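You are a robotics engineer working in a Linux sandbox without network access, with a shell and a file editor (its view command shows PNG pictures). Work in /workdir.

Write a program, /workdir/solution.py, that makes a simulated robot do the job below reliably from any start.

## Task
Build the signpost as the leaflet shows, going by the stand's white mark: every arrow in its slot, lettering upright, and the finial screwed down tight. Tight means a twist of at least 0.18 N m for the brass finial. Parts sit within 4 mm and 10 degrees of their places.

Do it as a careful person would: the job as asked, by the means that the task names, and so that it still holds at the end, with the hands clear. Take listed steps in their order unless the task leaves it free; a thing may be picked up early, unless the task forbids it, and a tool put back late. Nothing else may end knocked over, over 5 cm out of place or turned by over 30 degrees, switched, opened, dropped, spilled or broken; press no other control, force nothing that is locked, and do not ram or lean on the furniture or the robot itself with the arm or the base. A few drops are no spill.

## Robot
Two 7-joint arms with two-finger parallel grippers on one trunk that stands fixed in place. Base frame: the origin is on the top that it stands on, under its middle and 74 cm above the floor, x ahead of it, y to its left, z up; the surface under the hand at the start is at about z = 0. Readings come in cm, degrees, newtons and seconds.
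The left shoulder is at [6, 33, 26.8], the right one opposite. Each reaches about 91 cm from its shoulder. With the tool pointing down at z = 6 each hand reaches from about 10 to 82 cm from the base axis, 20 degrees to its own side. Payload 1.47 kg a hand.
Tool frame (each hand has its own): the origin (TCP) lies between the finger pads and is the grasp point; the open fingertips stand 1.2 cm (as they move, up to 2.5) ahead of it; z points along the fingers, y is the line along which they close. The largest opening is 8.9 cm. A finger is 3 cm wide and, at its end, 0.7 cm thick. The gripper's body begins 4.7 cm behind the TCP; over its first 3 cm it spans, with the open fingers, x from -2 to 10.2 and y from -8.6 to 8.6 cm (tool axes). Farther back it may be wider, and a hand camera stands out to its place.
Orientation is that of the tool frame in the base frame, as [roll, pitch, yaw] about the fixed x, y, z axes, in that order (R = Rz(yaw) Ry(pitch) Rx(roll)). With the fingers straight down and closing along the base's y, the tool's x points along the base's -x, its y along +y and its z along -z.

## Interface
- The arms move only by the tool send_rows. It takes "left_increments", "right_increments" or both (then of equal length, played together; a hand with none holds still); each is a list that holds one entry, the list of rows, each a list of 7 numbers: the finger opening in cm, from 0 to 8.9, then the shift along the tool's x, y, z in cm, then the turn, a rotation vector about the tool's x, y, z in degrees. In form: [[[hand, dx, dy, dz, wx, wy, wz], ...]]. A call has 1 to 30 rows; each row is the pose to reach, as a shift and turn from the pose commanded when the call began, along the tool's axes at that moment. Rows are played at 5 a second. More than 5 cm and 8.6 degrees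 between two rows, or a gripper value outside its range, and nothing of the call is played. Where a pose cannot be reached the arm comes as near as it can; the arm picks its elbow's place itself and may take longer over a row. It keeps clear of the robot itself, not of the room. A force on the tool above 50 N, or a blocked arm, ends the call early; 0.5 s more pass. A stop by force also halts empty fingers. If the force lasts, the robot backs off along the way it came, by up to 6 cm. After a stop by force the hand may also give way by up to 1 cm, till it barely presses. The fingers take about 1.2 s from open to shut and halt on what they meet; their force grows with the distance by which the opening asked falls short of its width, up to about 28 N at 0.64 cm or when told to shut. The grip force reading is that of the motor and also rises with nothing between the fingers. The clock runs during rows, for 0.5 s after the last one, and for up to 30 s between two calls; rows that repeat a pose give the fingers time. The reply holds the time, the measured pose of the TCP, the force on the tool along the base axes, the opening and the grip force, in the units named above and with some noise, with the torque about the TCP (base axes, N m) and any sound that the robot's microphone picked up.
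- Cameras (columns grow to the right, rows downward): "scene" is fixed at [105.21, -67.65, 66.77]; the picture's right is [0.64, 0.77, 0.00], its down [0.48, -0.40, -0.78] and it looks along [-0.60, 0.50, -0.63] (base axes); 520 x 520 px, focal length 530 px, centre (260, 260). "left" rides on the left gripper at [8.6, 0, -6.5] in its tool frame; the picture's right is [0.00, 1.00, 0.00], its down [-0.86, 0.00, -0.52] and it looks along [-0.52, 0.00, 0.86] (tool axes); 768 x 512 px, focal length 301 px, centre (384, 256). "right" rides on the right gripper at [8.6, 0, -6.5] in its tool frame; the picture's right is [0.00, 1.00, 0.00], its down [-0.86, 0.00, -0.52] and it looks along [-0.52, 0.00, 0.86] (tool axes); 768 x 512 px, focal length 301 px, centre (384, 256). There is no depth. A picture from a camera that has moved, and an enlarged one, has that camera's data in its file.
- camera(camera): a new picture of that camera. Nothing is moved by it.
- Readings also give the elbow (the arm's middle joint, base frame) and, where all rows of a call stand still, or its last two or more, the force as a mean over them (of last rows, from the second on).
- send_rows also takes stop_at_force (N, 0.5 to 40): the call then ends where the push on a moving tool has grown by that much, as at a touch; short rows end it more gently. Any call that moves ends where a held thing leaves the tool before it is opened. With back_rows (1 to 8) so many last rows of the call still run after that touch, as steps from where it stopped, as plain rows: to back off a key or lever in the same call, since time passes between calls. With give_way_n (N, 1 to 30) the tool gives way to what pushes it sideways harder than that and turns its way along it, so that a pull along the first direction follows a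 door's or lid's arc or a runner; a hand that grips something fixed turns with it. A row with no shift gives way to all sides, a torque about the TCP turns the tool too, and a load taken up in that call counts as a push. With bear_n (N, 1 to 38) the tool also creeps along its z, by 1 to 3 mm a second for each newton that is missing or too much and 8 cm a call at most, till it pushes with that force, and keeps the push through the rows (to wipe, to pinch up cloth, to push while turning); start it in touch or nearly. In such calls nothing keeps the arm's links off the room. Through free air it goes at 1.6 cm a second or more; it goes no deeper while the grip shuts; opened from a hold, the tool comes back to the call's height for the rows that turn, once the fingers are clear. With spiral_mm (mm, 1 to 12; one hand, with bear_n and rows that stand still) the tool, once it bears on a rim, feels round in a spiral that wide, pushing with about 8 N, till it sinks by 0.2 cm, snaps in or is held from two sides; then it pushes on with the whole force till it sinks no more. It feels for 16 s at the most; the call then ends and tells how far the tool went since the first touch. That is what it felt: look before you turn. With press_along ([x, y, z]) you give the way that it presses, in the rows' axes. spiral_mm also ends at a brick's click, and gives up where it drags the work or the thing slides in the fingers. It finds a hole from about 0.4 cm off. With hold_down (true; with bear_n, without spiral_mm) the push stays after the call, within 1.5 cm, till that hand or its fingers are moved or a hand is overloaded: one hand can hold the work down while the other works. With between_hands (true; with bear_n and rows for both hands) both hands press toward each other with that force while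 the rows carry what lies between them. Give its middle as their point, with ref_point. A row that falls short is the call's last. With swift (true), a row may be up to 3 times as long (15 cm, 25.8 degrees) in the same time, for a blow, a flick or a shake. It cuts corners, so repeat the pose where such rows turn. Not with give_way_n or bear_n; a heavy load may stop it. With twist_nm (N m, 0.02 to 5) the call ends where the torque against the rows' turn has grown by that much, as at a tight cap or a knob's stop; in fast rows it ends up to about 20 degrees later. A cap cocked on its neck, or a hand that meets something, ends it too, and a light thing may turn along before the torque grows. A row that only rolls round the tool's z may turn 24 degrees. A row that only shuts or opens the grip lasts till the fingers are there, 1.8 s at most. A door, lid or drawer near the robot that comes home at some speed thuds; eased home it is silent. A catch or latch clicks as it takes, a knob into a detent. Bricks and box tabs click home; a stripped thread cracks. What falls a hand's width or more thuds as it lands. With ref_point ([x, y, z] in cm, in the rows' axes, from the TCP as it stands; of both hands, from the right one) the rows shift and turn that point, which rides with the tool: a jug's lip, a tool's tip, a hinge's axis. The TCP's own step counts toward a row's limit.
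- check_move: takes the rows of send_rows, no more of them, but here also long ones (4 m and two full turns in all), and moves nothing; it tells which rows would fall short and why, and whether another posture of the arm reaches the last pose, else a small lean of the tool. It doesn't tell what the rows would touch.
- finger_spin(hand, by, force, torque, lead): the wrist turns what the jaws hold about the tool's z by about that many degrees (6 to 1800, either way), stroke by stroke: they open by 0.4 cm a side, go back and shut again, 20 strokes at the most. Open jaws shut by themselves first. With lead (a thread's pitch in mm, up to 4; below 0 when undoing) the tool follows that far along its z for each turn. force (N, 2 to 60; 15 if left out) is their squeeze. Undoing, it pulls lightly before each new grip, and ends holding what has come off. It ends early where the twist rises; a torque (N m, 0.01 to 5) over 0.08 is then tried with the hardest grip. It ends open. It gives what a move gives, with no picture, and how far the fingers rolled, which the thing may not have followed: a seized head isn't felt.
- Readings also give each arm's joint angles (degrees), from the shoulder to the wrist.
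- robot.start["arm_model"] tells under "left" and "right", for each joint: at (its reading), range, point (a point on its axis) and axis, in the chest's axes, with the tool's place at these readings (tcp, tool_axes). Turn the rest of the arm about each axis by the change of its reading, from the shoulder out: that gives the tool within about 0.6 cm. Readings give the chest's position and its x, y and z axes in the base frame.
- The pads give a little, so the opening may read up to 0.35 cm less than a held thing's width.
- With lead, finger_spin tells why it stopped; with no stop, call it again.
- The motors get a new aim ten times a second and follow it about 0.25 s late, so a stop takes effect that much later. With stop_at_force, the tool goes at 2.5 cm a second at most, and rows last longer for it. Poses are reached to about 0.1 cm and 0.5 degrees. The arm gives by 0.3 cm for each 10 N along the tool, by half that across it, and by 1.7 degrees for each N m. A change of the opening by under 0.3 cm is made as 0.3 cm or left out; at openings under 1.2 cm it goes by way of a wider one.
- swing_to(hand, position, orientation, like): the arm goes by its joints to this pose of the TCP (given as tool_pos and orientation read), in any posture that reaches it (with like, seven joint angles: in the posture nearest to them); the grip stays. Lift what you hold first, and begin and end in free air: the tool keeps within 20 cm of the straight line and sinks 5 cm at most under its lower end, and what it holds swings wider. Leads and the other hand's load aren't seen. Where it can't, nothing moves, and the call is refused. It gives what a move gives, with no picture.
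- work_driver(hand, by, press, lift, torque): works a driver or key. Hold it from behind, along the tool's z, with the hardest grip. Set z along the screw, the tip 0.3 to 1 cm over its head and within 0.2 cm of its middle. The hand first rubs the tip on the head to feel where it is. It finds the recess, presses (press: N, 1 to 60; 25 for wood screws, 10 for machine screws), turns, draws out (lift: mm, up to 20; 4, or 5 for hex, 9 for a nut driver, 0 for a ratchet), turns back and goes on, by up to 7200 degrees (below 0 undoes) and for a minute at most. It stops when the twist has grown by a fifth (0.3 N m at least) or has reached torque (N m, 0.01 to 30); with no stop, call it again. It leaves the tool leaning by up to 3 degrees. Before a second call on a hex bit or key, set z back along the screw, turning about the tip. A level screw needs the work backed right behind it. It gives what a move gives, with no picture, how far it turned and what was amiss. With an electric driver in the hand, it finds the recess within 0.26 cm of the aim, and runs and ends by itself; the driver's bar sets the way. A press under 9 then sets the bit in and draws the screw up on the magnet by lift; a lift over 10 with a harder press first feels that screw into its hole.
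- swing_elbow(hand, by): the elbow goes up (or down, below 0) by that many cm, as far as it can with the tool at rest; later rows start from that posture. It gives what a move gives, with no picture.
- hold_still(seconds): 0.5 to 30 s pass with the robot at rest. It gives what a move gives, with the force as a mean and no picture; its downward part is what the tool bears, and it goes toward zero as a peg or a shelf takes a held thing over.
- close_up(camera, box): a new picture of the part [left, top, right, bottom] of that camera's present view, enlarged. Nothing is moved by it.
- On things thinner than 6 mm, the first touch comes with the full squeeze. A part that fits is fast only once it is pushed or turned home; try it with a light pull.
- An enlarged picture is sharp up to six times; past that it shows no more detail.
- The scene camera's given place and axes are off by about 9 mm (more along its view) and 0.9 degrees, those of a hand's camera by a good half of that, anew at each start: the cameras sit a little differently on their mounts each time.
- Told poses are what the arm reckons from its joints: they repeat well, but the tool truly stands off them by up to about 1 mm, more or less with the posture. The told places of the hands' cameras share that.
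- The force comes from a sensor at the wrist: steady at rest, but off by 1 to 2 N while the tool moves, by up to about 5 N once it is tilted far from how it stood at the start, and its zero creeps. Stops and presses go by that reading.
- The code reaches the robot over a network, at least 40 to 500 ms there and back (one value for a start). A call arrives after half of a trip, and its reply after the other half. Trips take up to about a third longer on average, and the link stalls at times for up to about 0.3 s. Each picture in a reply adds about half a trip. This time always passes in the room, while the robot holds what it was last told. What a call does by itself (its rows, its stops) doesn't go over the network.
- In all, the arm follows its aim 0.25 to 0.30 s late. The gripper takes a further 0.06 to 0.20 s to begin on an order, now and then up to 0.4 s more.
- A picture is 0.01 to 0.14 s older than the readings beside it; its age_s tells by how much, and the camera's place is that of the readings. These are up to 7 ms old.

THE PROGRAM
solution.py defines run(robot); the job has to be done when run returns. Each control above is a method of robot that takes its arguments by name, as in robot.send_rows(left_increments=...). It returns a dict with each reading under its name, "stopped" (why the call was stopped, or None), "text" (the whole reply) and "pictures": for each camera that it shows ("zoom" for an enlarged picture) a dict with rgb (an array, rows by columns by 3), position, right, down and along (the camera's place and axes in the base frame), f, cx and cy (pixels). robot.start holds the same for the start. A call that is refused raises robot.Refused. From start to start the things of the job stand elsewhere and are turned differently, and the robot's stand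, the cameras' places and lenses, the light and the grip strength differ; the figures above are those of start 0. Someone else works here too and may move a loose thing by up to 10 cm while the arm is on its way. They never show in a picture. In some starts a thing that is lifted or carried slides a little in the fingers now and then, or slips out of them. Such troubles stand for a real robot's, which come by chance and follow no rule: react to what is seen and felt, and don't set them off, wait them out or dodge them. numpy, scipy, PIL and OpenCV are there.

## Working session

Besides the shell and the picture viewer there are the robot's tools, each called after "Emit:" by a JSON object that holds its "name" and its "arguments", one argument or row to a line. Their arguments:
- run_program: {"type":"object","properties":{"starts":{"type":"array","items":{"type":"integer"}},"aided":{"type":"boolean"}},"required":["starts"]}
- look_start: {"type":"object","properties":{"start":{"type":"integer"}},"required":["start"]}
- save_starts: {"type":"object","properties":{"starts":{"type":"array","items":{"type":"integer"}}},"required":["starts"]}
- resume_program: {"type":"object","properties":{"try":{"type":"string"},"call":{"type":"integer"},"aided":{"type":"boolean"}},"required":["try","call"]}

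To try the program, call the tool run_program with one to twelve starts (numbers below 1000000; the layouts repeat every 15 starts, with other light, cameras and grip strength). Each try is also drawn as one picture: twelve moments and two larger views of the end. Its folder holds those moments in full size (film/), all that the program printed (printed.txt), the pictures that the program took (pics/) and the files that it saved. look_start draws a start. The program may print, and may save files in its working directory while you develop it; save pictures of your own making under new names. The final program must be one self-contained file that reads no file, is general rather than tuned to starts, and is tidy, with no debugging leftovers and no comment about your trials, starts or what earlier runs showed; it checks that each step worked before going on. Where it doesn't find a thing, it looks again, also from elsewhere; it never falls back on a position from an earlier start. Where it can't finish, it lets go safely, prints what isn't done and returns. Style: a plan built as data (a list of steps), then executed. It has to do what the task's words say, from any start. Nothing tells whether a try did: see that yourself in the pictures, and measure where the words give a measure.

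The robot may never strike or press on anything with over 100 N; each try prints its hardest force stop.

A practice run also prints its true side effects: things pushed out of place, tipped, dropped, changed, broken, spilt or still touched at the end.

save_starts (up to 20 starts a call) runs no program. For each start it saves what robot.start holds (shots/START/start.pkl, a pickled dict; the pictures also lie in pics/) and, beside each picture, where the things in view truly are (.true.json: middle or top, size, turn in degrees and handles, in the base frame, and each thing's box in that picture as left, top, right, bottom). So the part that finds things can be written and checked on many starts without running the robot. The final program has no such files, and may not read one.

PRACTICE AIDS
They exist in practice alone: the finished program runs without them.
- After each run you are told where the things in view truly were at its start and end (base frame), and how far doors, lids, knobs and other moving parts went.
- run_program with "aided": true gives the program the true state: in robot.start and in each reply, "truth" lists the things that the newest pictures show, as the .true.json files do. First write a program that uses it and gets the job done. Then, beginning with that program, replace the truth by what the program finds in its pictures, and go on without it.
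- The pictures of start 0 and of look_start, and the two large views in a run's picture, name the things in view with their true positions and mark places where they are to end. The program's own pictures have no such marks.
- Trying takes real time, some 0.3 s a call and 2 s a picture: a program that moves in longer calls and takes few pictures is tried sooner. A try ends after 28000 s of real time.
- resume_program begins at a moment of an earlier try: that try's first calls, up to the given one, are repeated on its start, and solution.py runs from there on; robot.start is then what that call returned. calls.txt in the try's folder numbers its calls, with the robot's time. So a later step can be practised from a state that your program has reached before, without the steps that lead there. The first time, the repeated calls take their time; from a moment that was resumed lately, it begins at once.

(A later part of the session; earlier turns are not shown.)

```bash
cd /workdir; for s in 51 52 54 59 46 53; do echo == $s; grep -E 'TURNED|SPUN|TWISTS|finger_spin' runs/031_start$s/log.txt | cut -c1-420; done
```

```text
== 51
TURNED 210.0 [   0.13   -0.1     0.62    0.43    1.09 -178.88] [-3.5  2.7  2.9]
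707 finger_spin left {'by': 1000, 'force': 20, 'torque': 0.3, 'lead': 1.0} -> [37.6, -1.03, 26.89] [-179.1, 0.8, 104.5] F [-0.3, 0.0, 0.1] T [-0.01, -0.1, -0.01] o 3.96 0.0 
SPUN None 25.255547796680982 [-0.3  0.   0.1]
708 finger_spin left {'by': 1000, 'force': 20, 'torque': 0.3, 'lead': 1.0} -> [37.54, -0.95, 26.6] [-179.1, -0.3, 165.5] F [-0.3, 0.0, 0.1] T [0.01, -0.1, -0.02] o 4.03 0.0 
SPUN None 24.9646492305811 [-0.3  0.   0.1]
709 finger_spin left {'by': 1000, 'force': 20, 'torque': 0.3, 'lead': 1.0} -> [37.55, -0.98, 26.5] [178.6, -1.0, -76.1] F [-0.3, 0.1, 0.0] T [-0.02, -0.08, -0.01] o 4.03 0.1 the twist at the wrist rose to the torque asked for
SPUN the twist at the wrist rose to the torque asked for 24.860692713356915 [-0.3  0.1  0. ]
TWISTS [0.28 0.3 ]
== 52
TURNED -6.599999999999994 [ 0.02 -0.01  0.58  0.05  0.08  5.88] [ 0.3 -0.2 -0.9]
690 finger_spin right {'by': 1000, 'force': 20, 'torque': 0.3, 'lead': 1.0} -> [42.8, -13.77, 26.24] [179.6, 0.5, 178.9] F [0.5, -0.3, -0.9] T [0.05, 0.04, 0.0] o 3.96 0.0 
SPUN None 24.505511118211096 [ 0.5 -0.3 -0.9]
691 finger_spin right {'by': 1000, 'force': 20, 'torque': 0.3, 'lead': 1.0} -> [42.81, -13.78, 26.09] [179.1, 0.8, 178.0] F [1.2, -0.4, -1.0] T [0.05, 0.14, 0.0] o 3.96 0.1 
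SPUN None 24.356014676190842 [ 1.2 -0.4 -1. ]
692 finger_spin right {'by': 1000, 'force': 20, 'torque': 0.3, 'lead': 1.0} -> [42.86, -13.85, 25.97] [-179.0, -0.6, -14.5] F [0.7, -0.7, -1.4] T [0.09, 0.08, 0.01] o 3.96 0.0 the twist at the wrist rose to the torque asked for
SPUN the twist at the wrist rose to the torque asked for 24.235215220325244 [ 0.7 -0.7 -1.4]
TWISTS [0.24 0.21 0.19 0.19 0.18 0.17 0.2  0.22 0.21 0.2  0.22 0.21 0.22 0.21]
== 54
TURNED 51.3 [  0.04   0.08   0.64   0.05   0.16 -51.1 ] [-0.6  0.7  1. ]
685 finger_spin right {'by': 1000, 'force': 20, 'torque': 0.3, 'lead': 1.0} -> [44.14, -10.03, 26.14] [179.8, 0.5, -119.3] F [-0.7, 0.1, 0.7] T [0.0, -0.1, -0.04] o 3.92 0.1 
SPUN None 24.46492268712304 [-0.7  0.1  0.7]
686 finger_spin right {'by': 1000, 'force': 20, 'torque': 0.3, 'lead': 1.0} -> [44.12, -10.1, 25.87] [-179.9, 0.8, -119.8] F [-0.8, 0.1, 0.5] T [0.0, -0.13, -0.04] o 3.92 0.0 
SPUN None 24.195484830605995 [-0.8  0.1  0.5]
687 finger_spin right {'by': 1000, 'force': 20, 'torque': 0.3, 'lead': 1.0} -> [44.11, -10.09, 25.73] [-178.9, 0.2, -66.1] F [-1.0, 0.5, 0.6] T [-0.05, -0.15, -0.04] o 3.92 0.2 the twist at the wrist rose to the torque asked for
SPUN the twist at the wrist rose to the torque asked for 24.05584635811179 [-1.   0.5  0.6]
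TWISTS [0.2  0.2  0.25 0.24 0.24 0.23 0.22 0.23 0.26 0.25 0.22 0.19 0.2  0.17]
== 59
TURNED 260 [ -0.    -0.06   0.57  -0.3    0.22 100.09] [-0.5  0.  -0.3]
716 finger_spin right {'by': 1000, 'force': 20, 'torque': 0.3, 'lead': 1.0} -> [47.17, -11.39, 26.02] [-179.2, 0.9, -119.1] F [-0.5, 0.1, -0.2] T [-0.02, -0.09, 0.0] o 3.93 0.3 
SPUN None 24.393651629546493 [-0.5  0.1 -0.2]
717 finger_spin right {'by': 1000, 'force': 20, 'torque': 0.3, 'lead': 1.0} -> [47.24, -11.31, 25.66] [-179.1, 0.6, -128.9] F [-0.4, -0.2, -0.2] T [0.01, -0.07, 0.0] o 3.93 0.0 
SPUN None 24.033678430378906 [-0.4 -0.2 -0.2]
718 finger_spin right {'by': 1000, 'force': 20, 'torque': 0.3, 'lead': 1.0} -> [47.2, -11.37, 25.59] [179.4, -1.4, 42.5] F [-0.4, 0.1, -0.1] T [-0.04, -0.08, 0.0] o 3.93 0.1 the twist at the wrist rose to the torque asked for
SPUN the twist at the wrist rose to the torque asked for 23.96449500453957 [-0.4  0.1 -0.1]
TWISTS [0.22 0.24 0.25 0.22 0.2  0.21 0.18 0.18 0.21 0.2  0.22 0.21 0.23 0.24]
== 46
TURNED 117.5 [   0.14    0.02    0.57    0.32    0.14 -117.67] [ 1.7  1.2 -0.7]
646 finger_spin right {'by': 1000, 'force': 20, 'torque': 0.3, 'lead': 1.0} -> [46.36, -11.33, 26.08] [179.7, 0.7, -122.5] F [-1.9, 1.3, -0.5] T [-0.2, -0.27, 0.0] o 3.91 0.0 
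SPUN None 24.280614097811608 [-1.9  1.3 -0.5]
647 finger_spin right {'by': 1000, 'force': 20, 'torque': 0.3, 'lead': 1.0} -> [46.3, -11.41, 25.83] [179.6, 0.7, -123.1] F [-1.7, 1.5, -0.5] T [-0.22, -0.24, 0.0] o 3.91 0.1 
SPUN None 24.030602031855523 [-1.7  1.5 -0.5]
648 finger_spin right {'by': 1000, 'force': 20, 'torque': 0.3, 'lead': 1.0} -> [46.32, -11.39, 25.69] [-178.9, 0.5, 8.3] F [-2.0, 1.5, -0.7] T [-0.22, -0.29, 0.0] o 3.91 0.0 the twist at the wrist rose to the torque asked for
SPUN the twist at the wrist rose to the torque asked for 23.891328520334866 [-2.   1.5 -0.7]
TWISTS [0.2  0.33 0.29]
== 53
TURNED 8.699999999999989 [ 0.07 -0.01  0.55 -0.07 -0.18 -8.35] [0.4 0.3 0.5]
698 finger_spin right {'by': 1000, 'force': 20, 'torque': 0.3, 'lead': 1.0} -> [43.12, -12.59, 26.05] [180.0, 0.1, -121.8] F [-0.1, -0.2, 0.4] T [0.02, -0.05, -0.01] o 3.92 0.0 
SPUN None 24.32070211937742 [-0.1 -0.2  0.4]
699 finger_spin right {'by': 1000, 'force': 20, 'torque': 0.3, 'lead': 1.0} -> [43.1, -12.57, 25.86] [-179.8, 0.6, -132.2] F [-0.2, -0.1, 0.5] T [0.01, -0.06, 0.0] o 3.92 0.0 
SPUN None 24.13023691026165 [-0.2 -0.1  0.5]
700 finger_spin right {'by': 1000, 'force': 20, 'torque': 0.3, 'lead': 1.0} -> [43.11, -12.57, 25.73] [-179.8, -0.4, 24.6] F [-0.2, 0.1, 0.5] T [-0.02, -0.06, -0.01] o 3.92 0.1 the twist at the wrist rose to the torque asked for
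SPUN the twist at the wrist rose to the torque asked for 24.001048666107828 [-0.2  0.1  0.5]
TWISTS [0.34 0.29]
```

```bash
cd /workdir; ls runs/031_start52 | head -30; cat runs/031_start52/printed.txt; grep -A22 'SPUN the twist' runs/031_start52/log.txt | cut -c1-260
```

```text
calls.txt
film
film.png
holds.pkl
log.txt
pics
printed.txt
s1.pkl
s10.pkl
s11.pkl
s12.pkl
s13.pkl
s14.pkl
s15.pkl
s16.pkl
s2.pkl
s3.pkl
s4.pkl
s5.pkl
s6.pkl
s7.pkl
s8.pkl
s9.pkl
solution.py
v57.pkl
the finial bears a twist of 0.21 N m
SPUN the twist at the wrist rose to the torque asked for 24.235215220325244 [ 0.7 -0.7 -1.4]
693 send_rows right {'rows': 3, 'last': [3.96, -0.0, 0.0, 0.0, 0.0, 0.0, 0.0]} -> [42.86, -13.86, 25.97] [-179.0, -0.6, -14.5] F [0.7, -0.7, -1.5] T [0.1, 0.08, 0.01] o 3.96 0.0 
694 send_rows right {'rows': 3, 'last': [3.96, -0.0, 0.0, 0.0, 0.0, 0.0, 0.0]} -> [42.86, -13.86, 25.97] [-179.0, -0.6, -14.5] F [0.7, -0.7, -1.5] T [0.1, 0.09, 0.01] o 3.96 0.0 
695 send_rows right {'rows': 3, 'last': [3.96, -0.0, 0.0, 0.0, 0.0, 0.0, 0.0]} -> [42.86, -13.86, 25.97] [-179.0, -0.6, -14.5] F [0.6, -0.6, -1.6] T [0.1, 0.07, 0.01] o 3.96 0.0 
696 send_rows right {'rows': 3, 'last': [3.96, -0.0, 0.0, 0.0, 0.0, 0.0, 0.0]} -> [42.86, -13.86, 25.97] [-179.0, -0.6, -14.5] F [0.7, -0.5, -1.6] T [0.07, 0.08, 0.0] o 3.96 0.1 
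697 send_rows right {'rows': 3, 'last': [3.96, -0.0, 0.0, 0.0, 0.0, 0.0, 0.0]} -> [42.86, -13.86, 25.97] [-179.0, -0.6, -14.5] F [0.8, -0.7, -1.4] T [0.11, 0.09, 0.01] o 3.96 0.1 
698 send_rows right {'rows': 3, 'last': [0.0, -0.0, 0.0, 0.0, 0.0, 0.0, 0.0]} -> [42.86, -13.86, 25.97] [-179.0, -0.6, -14.5] F [0.9, -0.3, -1.5] T [0.17, 0.11, -0.05] o 2.69 23.6 
699 send_rows right {'rows': 1, 'last': [0.0, -0.0, 0.0, 0.0, -0.0, 0.0, 1.5]} -> [42.86, -13.86, 25.97] [-179.0, -0.6, -15.6] F [1.0, -1.1, -1.4] T [0.11, 0.12, 0.25] o 2.69 23.1 
700 send_rows right {'rows': 1, 'last': [0.0, -0.0, 0.0, 0.0, 0.0, 0.0, 1.5]} -> [42.87, -13.86, 25.97] [-179.0, -0.6, -17.4] F [1.0, -1.1, -1.3] T [0.11, 0.08, 0.22] o 2.69 23.6 
701 send_rows right {'rows': 1, 'last': [0.0, -0.0, 0.0, 0.0, 0.0, 0.0, 1.5]} -> [42.87, -13.86, 25.97] [-179.0, -0.6, -18.7] F [1.1, -1.1, -1.0] T [0.07, 0.11, 0.2] o 2.69 22.6 
702 send_rows right {'rows': 1, 'last': [0.0, 0.0, 0.0, 0.0, 0.0, 0.0, 1.5]} -> [42.87, -13.87, 25.97] [-179.0, -0.6, -20.4] F [0.9, -1.0, -1.1] T [0.06, 0.1, 0.2] o 2.69 23.1 
703 send_rows right {'rows': 1, 'last': [0.0, -0.0, 0.0, 0.0, -0.0, 0.0, 1.5]} -> [42.87, -13.87, 25.97] [-179.0, -0.6, -21.7] F [1.0, -1.3, -1.3] T [0.12, 0.11, 0.19] o 2.69 22.9 
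704 send_rows right {'rows': 1, 'last': [0.0, 0.0, -0.0, 0.0, 0.0, -0.0, 1.5]} -> [42.87, -13.87, 25.97] [-179.0, -0.7, -23.1] F [0.8, -1.0, -1.2] T [0.08, 0.08, 0.18] o 2.69 23.1 
705 send_rows right {'rows': 1, 'last': [0.0, 0.0, 0.0, 0.0, 0.0, -0.0, 1.5]} -> [42.88, -13.88, 25.96] [-179.0, -0.7, -24.9] F [0.8, -1.1, -1.2] T [0.12, 0.09, 0.21] o 2.69 22.5 
706 send_rows right {'rows': 1, 'last': [0.0, -0.0, -0.0, 0.0, 0.0, 0.0, 1.5]} -> [42.88, -13.88, 25.96] [-178.9, -0.7, -26.1] F [0.9, -1.1, -1.3] T [0.09, 0.1, 0.23] o 2.69 23.0 
707 send_rows right {'rows': 1, 'last': [0.0, -0.0, -0.0, 0.0, 0.0, 0.0, 1.5]} -> [42.88, -13.89, 25.96] [-178.9, -0.7, -27.8] F [1.0, -1.1, -1.1] T [0.07, 0.12, 0.22] o 2.64 22.9 
708 send_rows right {'rows': 1, 'last': [0.0, -0.0, 0.0, 0.0, 0.0, 0.0, 1.5]} -> [42.88, -13.89, 25.96] [-179.0, -0.5, -29.2] F [1.4, -1.0, -1.5] T [0.09, 0.15, 0.21] o 2.64 22.9 
709 send_rows right {'rows': 1, 'last': [0.0, -0.0, -0.0, 0.0, -0.0, -0.0, 1.5]} -> [42.88, -13.9, 25.96] [-179.0, -0.5, -30.6] F [1.1, -1.1, -1.5] T [0.07, 0.12, 0.23] o 2.64 22.9 
710 send_rows right {'rows': 1, 'last': [0.0, 0.0, 0.0, 0.0, 0.0, -0.0, 1.5]} -> [42.88, -13.9, 25.96] [-178.9, -0.5, -32.0] F [0.9, -1.1, -1.4] T [0.09, 0.13, 0.22] o 2.64 22.9 
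711 send_rows right {'rows': 1, 'last': [0.0, 0.0, 0.0, 0.0, -0.0, 0.0, 1.5]} -> [42.88, -13.9, 25.96] [-178.9, -0.5, -33.8] F [0.6, -1.0, -1.4] T [0.06, 0.07, 0.23] o 2.64 23.2 
712 send_rows right {'rows': 1, 'last': [0.0, -0.0, 0.0, 0.0, 0.0, 0.0, 1.5]} -> [42.88, -13.93, 25.98] [-178.9, -0.5, -35.0] F [0.6, -0.6, -1.1] T [0.01, 0.06, 0.22] o 2.69 22.9 
713 send_rows right {'rows': 3, 'last': [3.54, -0.0, 0.0, 0.0, 0.0, 0.0, 0.0]} -> [42.9, -13.93, 25.97] [-179.1, -0.1, -35.6] F [0.5, -0.3, -1.1] T [0.06, 0.04, -0.01] o 3.55 0.2 
714 send_rows right {'rows': 3, 'last': [3.54, 0.0, -0.0, 0.0, -0.0, -0.0, -21.0]} -> [42.83, -13.89, 26.0] [-179.0, -0.6, -14.6] F [0.9, -0.7, -1.5] T [0.12, 0.11, 0.0] o 3.55 0.0 
```

```bash
cd /workdir; cat dev/src/10_geometry.py dev/src/30_shapes.py
```

```text
# ---------------------------------------------------------------- geometry
# A pose is a 4 x 4 matrix.  Lengths are in cm, angles in degrees.

inv = np.linalg.inv
norm = np.linalg.norm
UP = np.array([0.0, 0.0, 1.0])


def shift(x=0.0, y=0.0, z=0.0):
    pose = np.eye(4)
    pose[:3, 3] = x, y, z
    return pose


def turn(x=0.0, y=0.0, z=0.0):
    """The pose that turns by a rotation vector."""
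    pose = np.eye(4)
    pose[:3, :3] = cv2.Rodrigues(np.radians([x, y, z]).astype(float))[0]
    return pose


def about(point, turning):
    """The pose that makes a turn about a point."""
    return shift(*point) @ turning @ shift(*-point)


def from_step(step):
    return shift(*step[:3]) @ turn(*step[3:])


def to_step(pose):
    return np.r_[pose[:3, 3], Rotation.from_matrix(pose[:3, :3]).as_rotvec(degrees=True)]


def apply(pose, points):
    return np.asarray(points) @ pose[:3, :3].T + pose[:3, 3]


def apart(a, b):
    """The distance and the angle between two poses."""
    step = to_step(inv(a) @ b)
    return norm(step[:3]), norm(step[3:])


def carry(pose):
    """The matrix that takes a small step from a pose's own axes to those that the pose is given in."""
    return np.transpose([to_step(pose @ from_step(1e-3 * axis) @ inv(pose)) for axis in np.eye(6)]) * 1e3


def unit(vector):
    return vector / norm(vector)


def level(angle):
    """The level direction with that heading."""
    return np.array([np.cos(np.radians(angle)), np.sin(np.radians(angle)), 0.0])


def heading(vector):
    return np.degrees(np.arctan2(vector[1], vector[0]))


def slant(pose):
    """How far a pose's z leans from the vertical."""
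    return np.degrees(np.arccos(np.clip(pose[2, 2], -1, 1)))


def downward(yaw, lean=0.0):
    """The tool pointing down, its camera toward yaw, its body leaning to the camera's side."""
    return turn(z=yaw) @ turn(y=lean) @ turn(x=180)


def away(mask):
    """How many cells each cell of a map lies from the nearest one of the mask."""
    return cv2.distanceTransform(np.uint8(~mask), cv2.DIST_L2, 5)


def box(xs, ys, zs):
    """A box as (pose of its middle, half sizes)."""
    span = np.array([xs, ys, zs], float)
    return shift(*span.mean(1)), np.abs(span[:, 1] - span[:, 0]) / 2


def moved(pose, boxes):
    return [(pose @ middle, half) for middle, half in boxes]


def corners(boxes):
    signs = np.array(list(itertools.product((-1, 1), repeat=3)))
    return np.concatenate([apply(middle, signs * half) for middle, half in boxes])


def skin(boxes, spacing):
    """Points spread over the faces of boxes."""
    points = []
    for middle, half in boxes:
        axes = [np.linspace(-1, 1, int(2 * h / spacing) + 2) for h in half]
        grid = np.stack(np.meshgrid(*axes), -1).reshape(-1, 3)
        points.append(apply(middle, grid[np.abs(grid).max(1) == 1] * half))
    return np.concatenate(points)


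def distances(points, boxes):
    """How far each point lies outside the nearest box (below 0: inside it)."""
    least = np.full(len(points), 99.0)
    for middle, half in boxes:
        over = np.abs((points - middle[:3, 3]) @ middle[:3, :3]) - half
        outside = np.sqrt((np.maximum(over, 0) ** 2).sum(1))
        least = np.minimum(least, outside + np.minimum(over.max(1), 0))
    return least


def crossing(points, rays, middle, half):
    """At which multiples of their rays lines from the points enter and leave a box."""
    start, rays = (points - middle[:3, 3]) @ middle[:3, :3], rays @ middle[:3, :3] + 1e-9
    near, far = (-half - start) / rays, (half - start) / rays
    enter, leave = np.minimum(near, far), np.maximum(near, far)
    return (np.maximum(np.maximum(enter[..., 0], enter[..., 1]), enter[..., 2]),
            np.minimum(np.minimum(leave[..., 0], leave[..., 1]), leave[..., 2]))


def hidden(points, eye, boxes, slack=0.06):
    """Which points a box hides from the eye."""
    result = np.zeros(len(points), bool)
    if not len(points) or not boxes:
        return result
    centre = points.mean(0)
    sight, middles = eye - centre, np.array([middle[:3, 3] for middle, _ in boxes]) - centre
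    aside = norm(middles - np.clip(middles @ sight / (sight @ sight), 0, 1)[:, None] * sight, axis=1)
    near = aside < norm(points - centre, axis=1).max() + norm([half for _, half in boxes], axis=1)
    for middle, half in itertools.compress(boxes, near):
        enter, leave = crossing(points, eye - points, middle, half - slack)
        result |= (enter < leave) & (leave > 0) & (enter < 1)
    return result


def upright(pose):
    """The turn that is nearest to a pose's and has its z along the vertical, up or down."""
    return turn(z=heading(pose[:3, 0])) @ turn(x=180 * (pose[2, 2] < 0))
# ---------------------------------------------------------------- the shapes of the things

FOOT_TOP, POST_TOP, STUD_TOP, POST_HALF = 3.4, 20.8, 23.1, 0.687
COLLAR_HEIGHT, BLOCK_HEIGHT, BOARD_TOP = 4.0, 3.4, 1.7
SLOT_FLOOR = -1.1           # from a block's middle
ARROW_OUT = 6.3             # from the post's axis to a seated arrow's middle
BALL_AT, BALL_RADIUS = 0.37, 1.32
ON_SIDE = 84                # how far the axis of a lying finial is tipped
PITCH = 0.1                 # of the stud's thread


def loop(points):
    return list(zip(points, points[1:] + points[:1]))


def prism(outline, low, high):
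    """The edges of an upright prism."""
    rims = [loop([(x, y, z) for x, y in outline]) for z in (low, high)]
    return rims[0] + rims[1] + [((x, y, low), (x, y, high)) for x, y in outline]


def square(half):
    return [(half, half), (-half, half), (-half, -half), (half, -half)]


def disc(radius, low, high):
    """Boxes that together cover a disc."""
    slab = [box((-radius, radius), (-0.27 * radius, 0.27 * radius), (low, high))]
    return [moved(turn(z=angle), slab)[0] for angle in range(0, 180, 30)]


class Shape:
    """What a kind of thing looks like: straight edges, a turned profile, and the room that it takes."""

    def __init__(self, edges=(), solids=(), profile=None, rings=(), ball=None, bulk=None, spacing=0.3):
        self.solids, self.rings, self.ball, self.spacing = list(solids), rings, ball, spacing
        self.profile = None if profile is None else np.array(profile, float)
        self.bulk = bulk or self.solids
        self.hull = corners(self.bulk)
        if profile is not None:
            self.hull = np.concatenate([self.circle(z * UP, UP, radius)[0] for radius, z in profile])
        points, tangents = [np.zeros((0, 3))], [np.zeros((0, 3))]
        for a, b in np.array(edges, float):
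            count = int(np.clip(norm(b - a) / spacing, 1, 40) + 0.5)
            points.append(a + (np.arange(count)[:, None] + 1) / (count + 1) * (b - a))
            tangents.append(np.tile((b - a) / norm(b - a), (count, 1)))
        for radius, z in rings:
            ring = self.circle(np.array([0, 0, z]), UP, radius)
            points.append(ring[0])
            tangents.append(ring[1])
        self.points, self.tangents = np.concatenate(points), np.concatenate(tangents)

    def circle(self, centre, axis, radius):
        count = int(np.clip(6.3 * radius / self.spacing, 12, 60))
        angles = np.arange(count)[:, None] * 2 * np.pi / count
        u = np.cross(axis, [0.8, 0.6, 0.01])
        u /= norm(u)
        spokes = np.cos(angles) * u + np.sin(angles) * np.cross(axis, u)
        return centre + radius * spokes, np.cross(axis, spokes)

    def contours(self, eye):
        """The outlines of round faces as the eye sees them."""
        for (radius, low), (upper_radius, high) in zip(self.rings, self.rings[1:]):
            if radius == upper_radius and norm(eye[:2]) > radius:
                heights = np.linspace(low, high, int((high - low) / self.spacing) + 3)[1:-1, None]
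                for side in (-1, 1):
                    angle = np.arctan2(eye[1], eye[0]) + side * np.arccos(radius / norm(eye[:2]))
                    yield radius * np.array([np.cos(angle), np.sin(angle), 0]) + heights * UP, 0 * heights + UP
        if self.ball:
            centre, radius = self.ball[0] * UP, self.ball[1]
            way, sine = (eye - centre) / norm(eye - centre), radius / norm(eye - centre)
            yield self.circle(centre + way * radius * sine, way, radius * np.sqrt(1 - sine ** 2))

    def outline(self, eye):
        """Points and directions of the edges that the eye sees, all in the shape's frame."""
        pieces = [(self.points, self.tangents), *self.contours(eye)]
        points, tangents = (np.concatenate(column) for column in zip(*pieces))
        covered = hidden(points, eye, self.solids, 0.015)
        if self.profile is not None:
            rays = (eye - points) / norm(eye - points, axis=1, keepdims=True)
            walk = points + np.geomspace(0.1, 6, 14)[:, None, None] * rays
            radius = np.interp(walk[..., 2], self.profile[:, 1], self.profile[:, 0], left=0, right=0)
            covered |= (norm(walk[..., :2], axis=2) < radius - 0.015).any(0)
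        return points[~covered], tangents[~covered]


def arrow_shape(head=-4.255, shoulder=-3.785, point=3.42, neck=0.302):
    end, tip, side, top = -4.75, 4.75, 0.6, 1.3
    half = [(point, side), (shoulder, side), (shoulder, neck), (head, neck), (head, side), (end, side)]
    outline = half + [(x, -y) for x, y in half[::-1]]
    edges = prism(outline, -top, top)
    edges = [edge for edge in edges if not (edge[0][0] == edge[1][0] == point and edge[0][2] != edge[1][2])]
    edges += [((point, y, z), (tip, y, 0)) for y in (-side, side) for z in (-top, top)]
    edges += [((tip, -side, 0), (tip, side, 0))]
    solids = [box((end, head), (-side, side), (-top, top)), box((head, shoulder), (-neck, neck), (-top, top)),
              box((shoulder, point), (-side, side), (-top, top)),
              (shift(point) @ turn(y=45), np.array([0.85, side, 0.85]))]
    return Shape(edges, solids)


def block_shape(hole=0.734, lip=2.085, back=1.515, neck=0.337, wide=0.635, floor=SLOT_FLOOR):
    half, top = 2.5, BLOCK_HEIGHT / 2
    slot = [(half, -neck), (lip, -neck), (lip, -wide), (back, -wide), (back, wide), (lip, wide), (lip, neck),
            (half, neck)]
    rim = [(half, -half)] + slot + [(half, half)]
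    side = [((*a, top), (*b, top)) for a, b in zip(rim, rim[1:])]
    side += [((half, y, floor), (half, y, top)) for y in (-neck, neck)]
    side += [((half, -neck, floor), (half, neck, floor)), ((half, -half, -top), (half, half, -top)),
             ((half, half, -top), (half, half, top)), ((hole, -hole, top), (hole, hole, top)),
             ((hole, -hole, -top), (hole, hole, -top))]
    walls = [box((hole, back), (-half, half), (-top, top)), box((wide, half), (wide, half), (-top, top)),
             box((lip, half), (neck, half), (-top, top)), box((lip, half), (-half, -neck), (-top, top)),
             box((hole, half), (-half, half), (-top, floor))]
    walls[0] = box((hole, back), (-back, back), (-top, top))
    quarters = [turn(z=angle) for angle in (0, 90, 180, 270)]
    return Shape([apply(quarter, edge) for quarter in quarters for edge in side],
                 [wall for quarter in quarters for wall in moved(quarter, walls)],
                 bulk=[box((-half, half), (-half, half), (-top, top))])


def collar_shape(half=1.49, hole=0.76):
    top = COLLAR_HEIGHT / 2
    edges = prism(square(half), -top, top) + prism(square(hole), -top, top)[:8]
    wall = [box((hole, half), (-half, half), (-top, top))]
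    return Shape(edges, [moved(turn(z=angle), wall)[0] for angle in (0, 90, 180, 270)],
                 bulk=[box((-1.5, 1.5), (-1.5, 1.5), (-top, top))])


def roof_shape(radius=2.9, rim=0.2, hole=0.35):
    return Shape(profile=[(radius, -0.7), (radius, rim), (hole, 0.7)],
                 rings=[(hole, -0.7), (radius, -0.7), (radius, rim), (hole, 0.7)], bulk=disc(radius, -0.7, 0.5))


def finial_shape(radius=1.1, neck=-0.65, ball_at=BALL_AT, ball=BALL_RADIUS):
    heights = np.linspace(neck + 0.01, ball_at + ball, 24)
    profile = [(radius, -1.65), (radius, neck)]
    profile += [(np.sqrt(max(ball ** 2 - (z - ball_at) ** 2, 0)), z) for z in heights]
    return Shape(profile=profile, rings=[(0.3, -1.65), (radius, -1.65), (radius, neck)], ball=(ball_at, ball),
                 bulk=disc(radius, -1.65, 1.5)[::2] + disc(ball, -0.3, 1.0)[1::2], spacing=0.2)


def stand_shape(plate=7.47, plate_top=1.03, wood=6.78, rim=2.79):
    mark = [(x, y, FOOT_TOP + 0.04) for x, y in ((5.87, 0), (2.585, 2.365), (2.585, -2.365))]
    post = box((-POST_HALF, POST_HALF), (-POST_HALF, POST_HALF), (FOOT_TOP, POST_TOP))
    profile = [(plate, 0), (plate, plate_top), (wood, plate_top + 0.001), (wood, rim), (6.0, FOOT_TOP),
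               (0.3, FOOT_TOP + 0.001), (0.3, STUD_TOP - 0.14)]
    rings = [(plate, 0), (plate, plate_top), (wood, plate_top), (wood, rim), (0.3, POST_TOP), (0.3, STUD_TOP - 0.14)]
    return Shape(loop(mark) + prism(square(POST_HALF), FOOT_TOP, POST_TOP), [post], profile, rings,
                 bulk=[post, box((-0.3, 0.3), (-0.3, 0.3), (POST_TOP, STUD_TOP))] + disc(plate, 0, FOOT_TOP))


def tip_shape(length=5.0):
    """The upper end of the stand's post, in the stand's frame."""
    low = POST_TOP - length
    edges = [edge for edge in prism(square(POST_HALF), low, POST_TOP) if max(edge[0][2], edge[1][2]) > low]
    return Shape(edges, [box((-POST_HALF, POST_HALF), (-POST_HALF, POST_HALF), (low, POST_TOP))],
                 [(0.3, POST_TOP), (0.3, STUD_TOP - 0.14)], [(0.3, POST_TOP), (0.3, STUD_TOP - 0.14)], spacing=0.1)


def board_shape(length=13.49, width=10.98):
    rim = [(length, width), (-length, width), (-length, -width), (length, -width)]
    return Shape(prism(rim, 0, BOARD_TOP), [box((-length, length), (-width, width), (0, BOARD_TOP))], spacing=0.8)


def leaflet_shape(half=21.0, length=29.9, margin=20.1, low=0.75, high=26.15):
    """A sheet that leans back on a prop, its printed side toward its x."""
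    sheet = shift(9.65, 0, 0.7) @ turn(y=-30)
    lines = loop([(0, half, 0), (0, half, length), (0, -half, length), (0, -half, 0)])
    lines += [((0, y, low), (0, y, high)) for y in np.linspace(-margin, margin, 5)]
    lines += [((0, -margin, z), (0, margin, z)) for z in np.linspace(low, high, 3)]
    solids = moved(sheet, [box((-1.5, -0.1), (-half, half), (-0.7, length))])
    return Shape([apply(sheet, line) for line in lines], solids,
                 bulk=solids + [box((-9.7, -3), (-half, half), (0, 21))], spacing=1.2)


# The robot's own middle: its mast, which leans back, the mast's bracket, and its foot.
TRUNK = [*moved(shift(-0.3, 0.4, 10) @ turn(y=-14.2), [box((-2, 2), (-2, 2), (0, 100))]),
         box((-12, 6.9), (-2.8, 2.8), (0, 11.5)), *disc(5.2, 0, 6.3)]
SHAPES = {"arrow": arrow_shape(), "block": block_shape(), "collar": collar_shape(), "roof": roof_shape(),
          "finial": finial_shape(), "stand": stand_shape(), "tip": tip_shape(), "board": board_shape(),
          "leaflet": leaflet_shape()}
```

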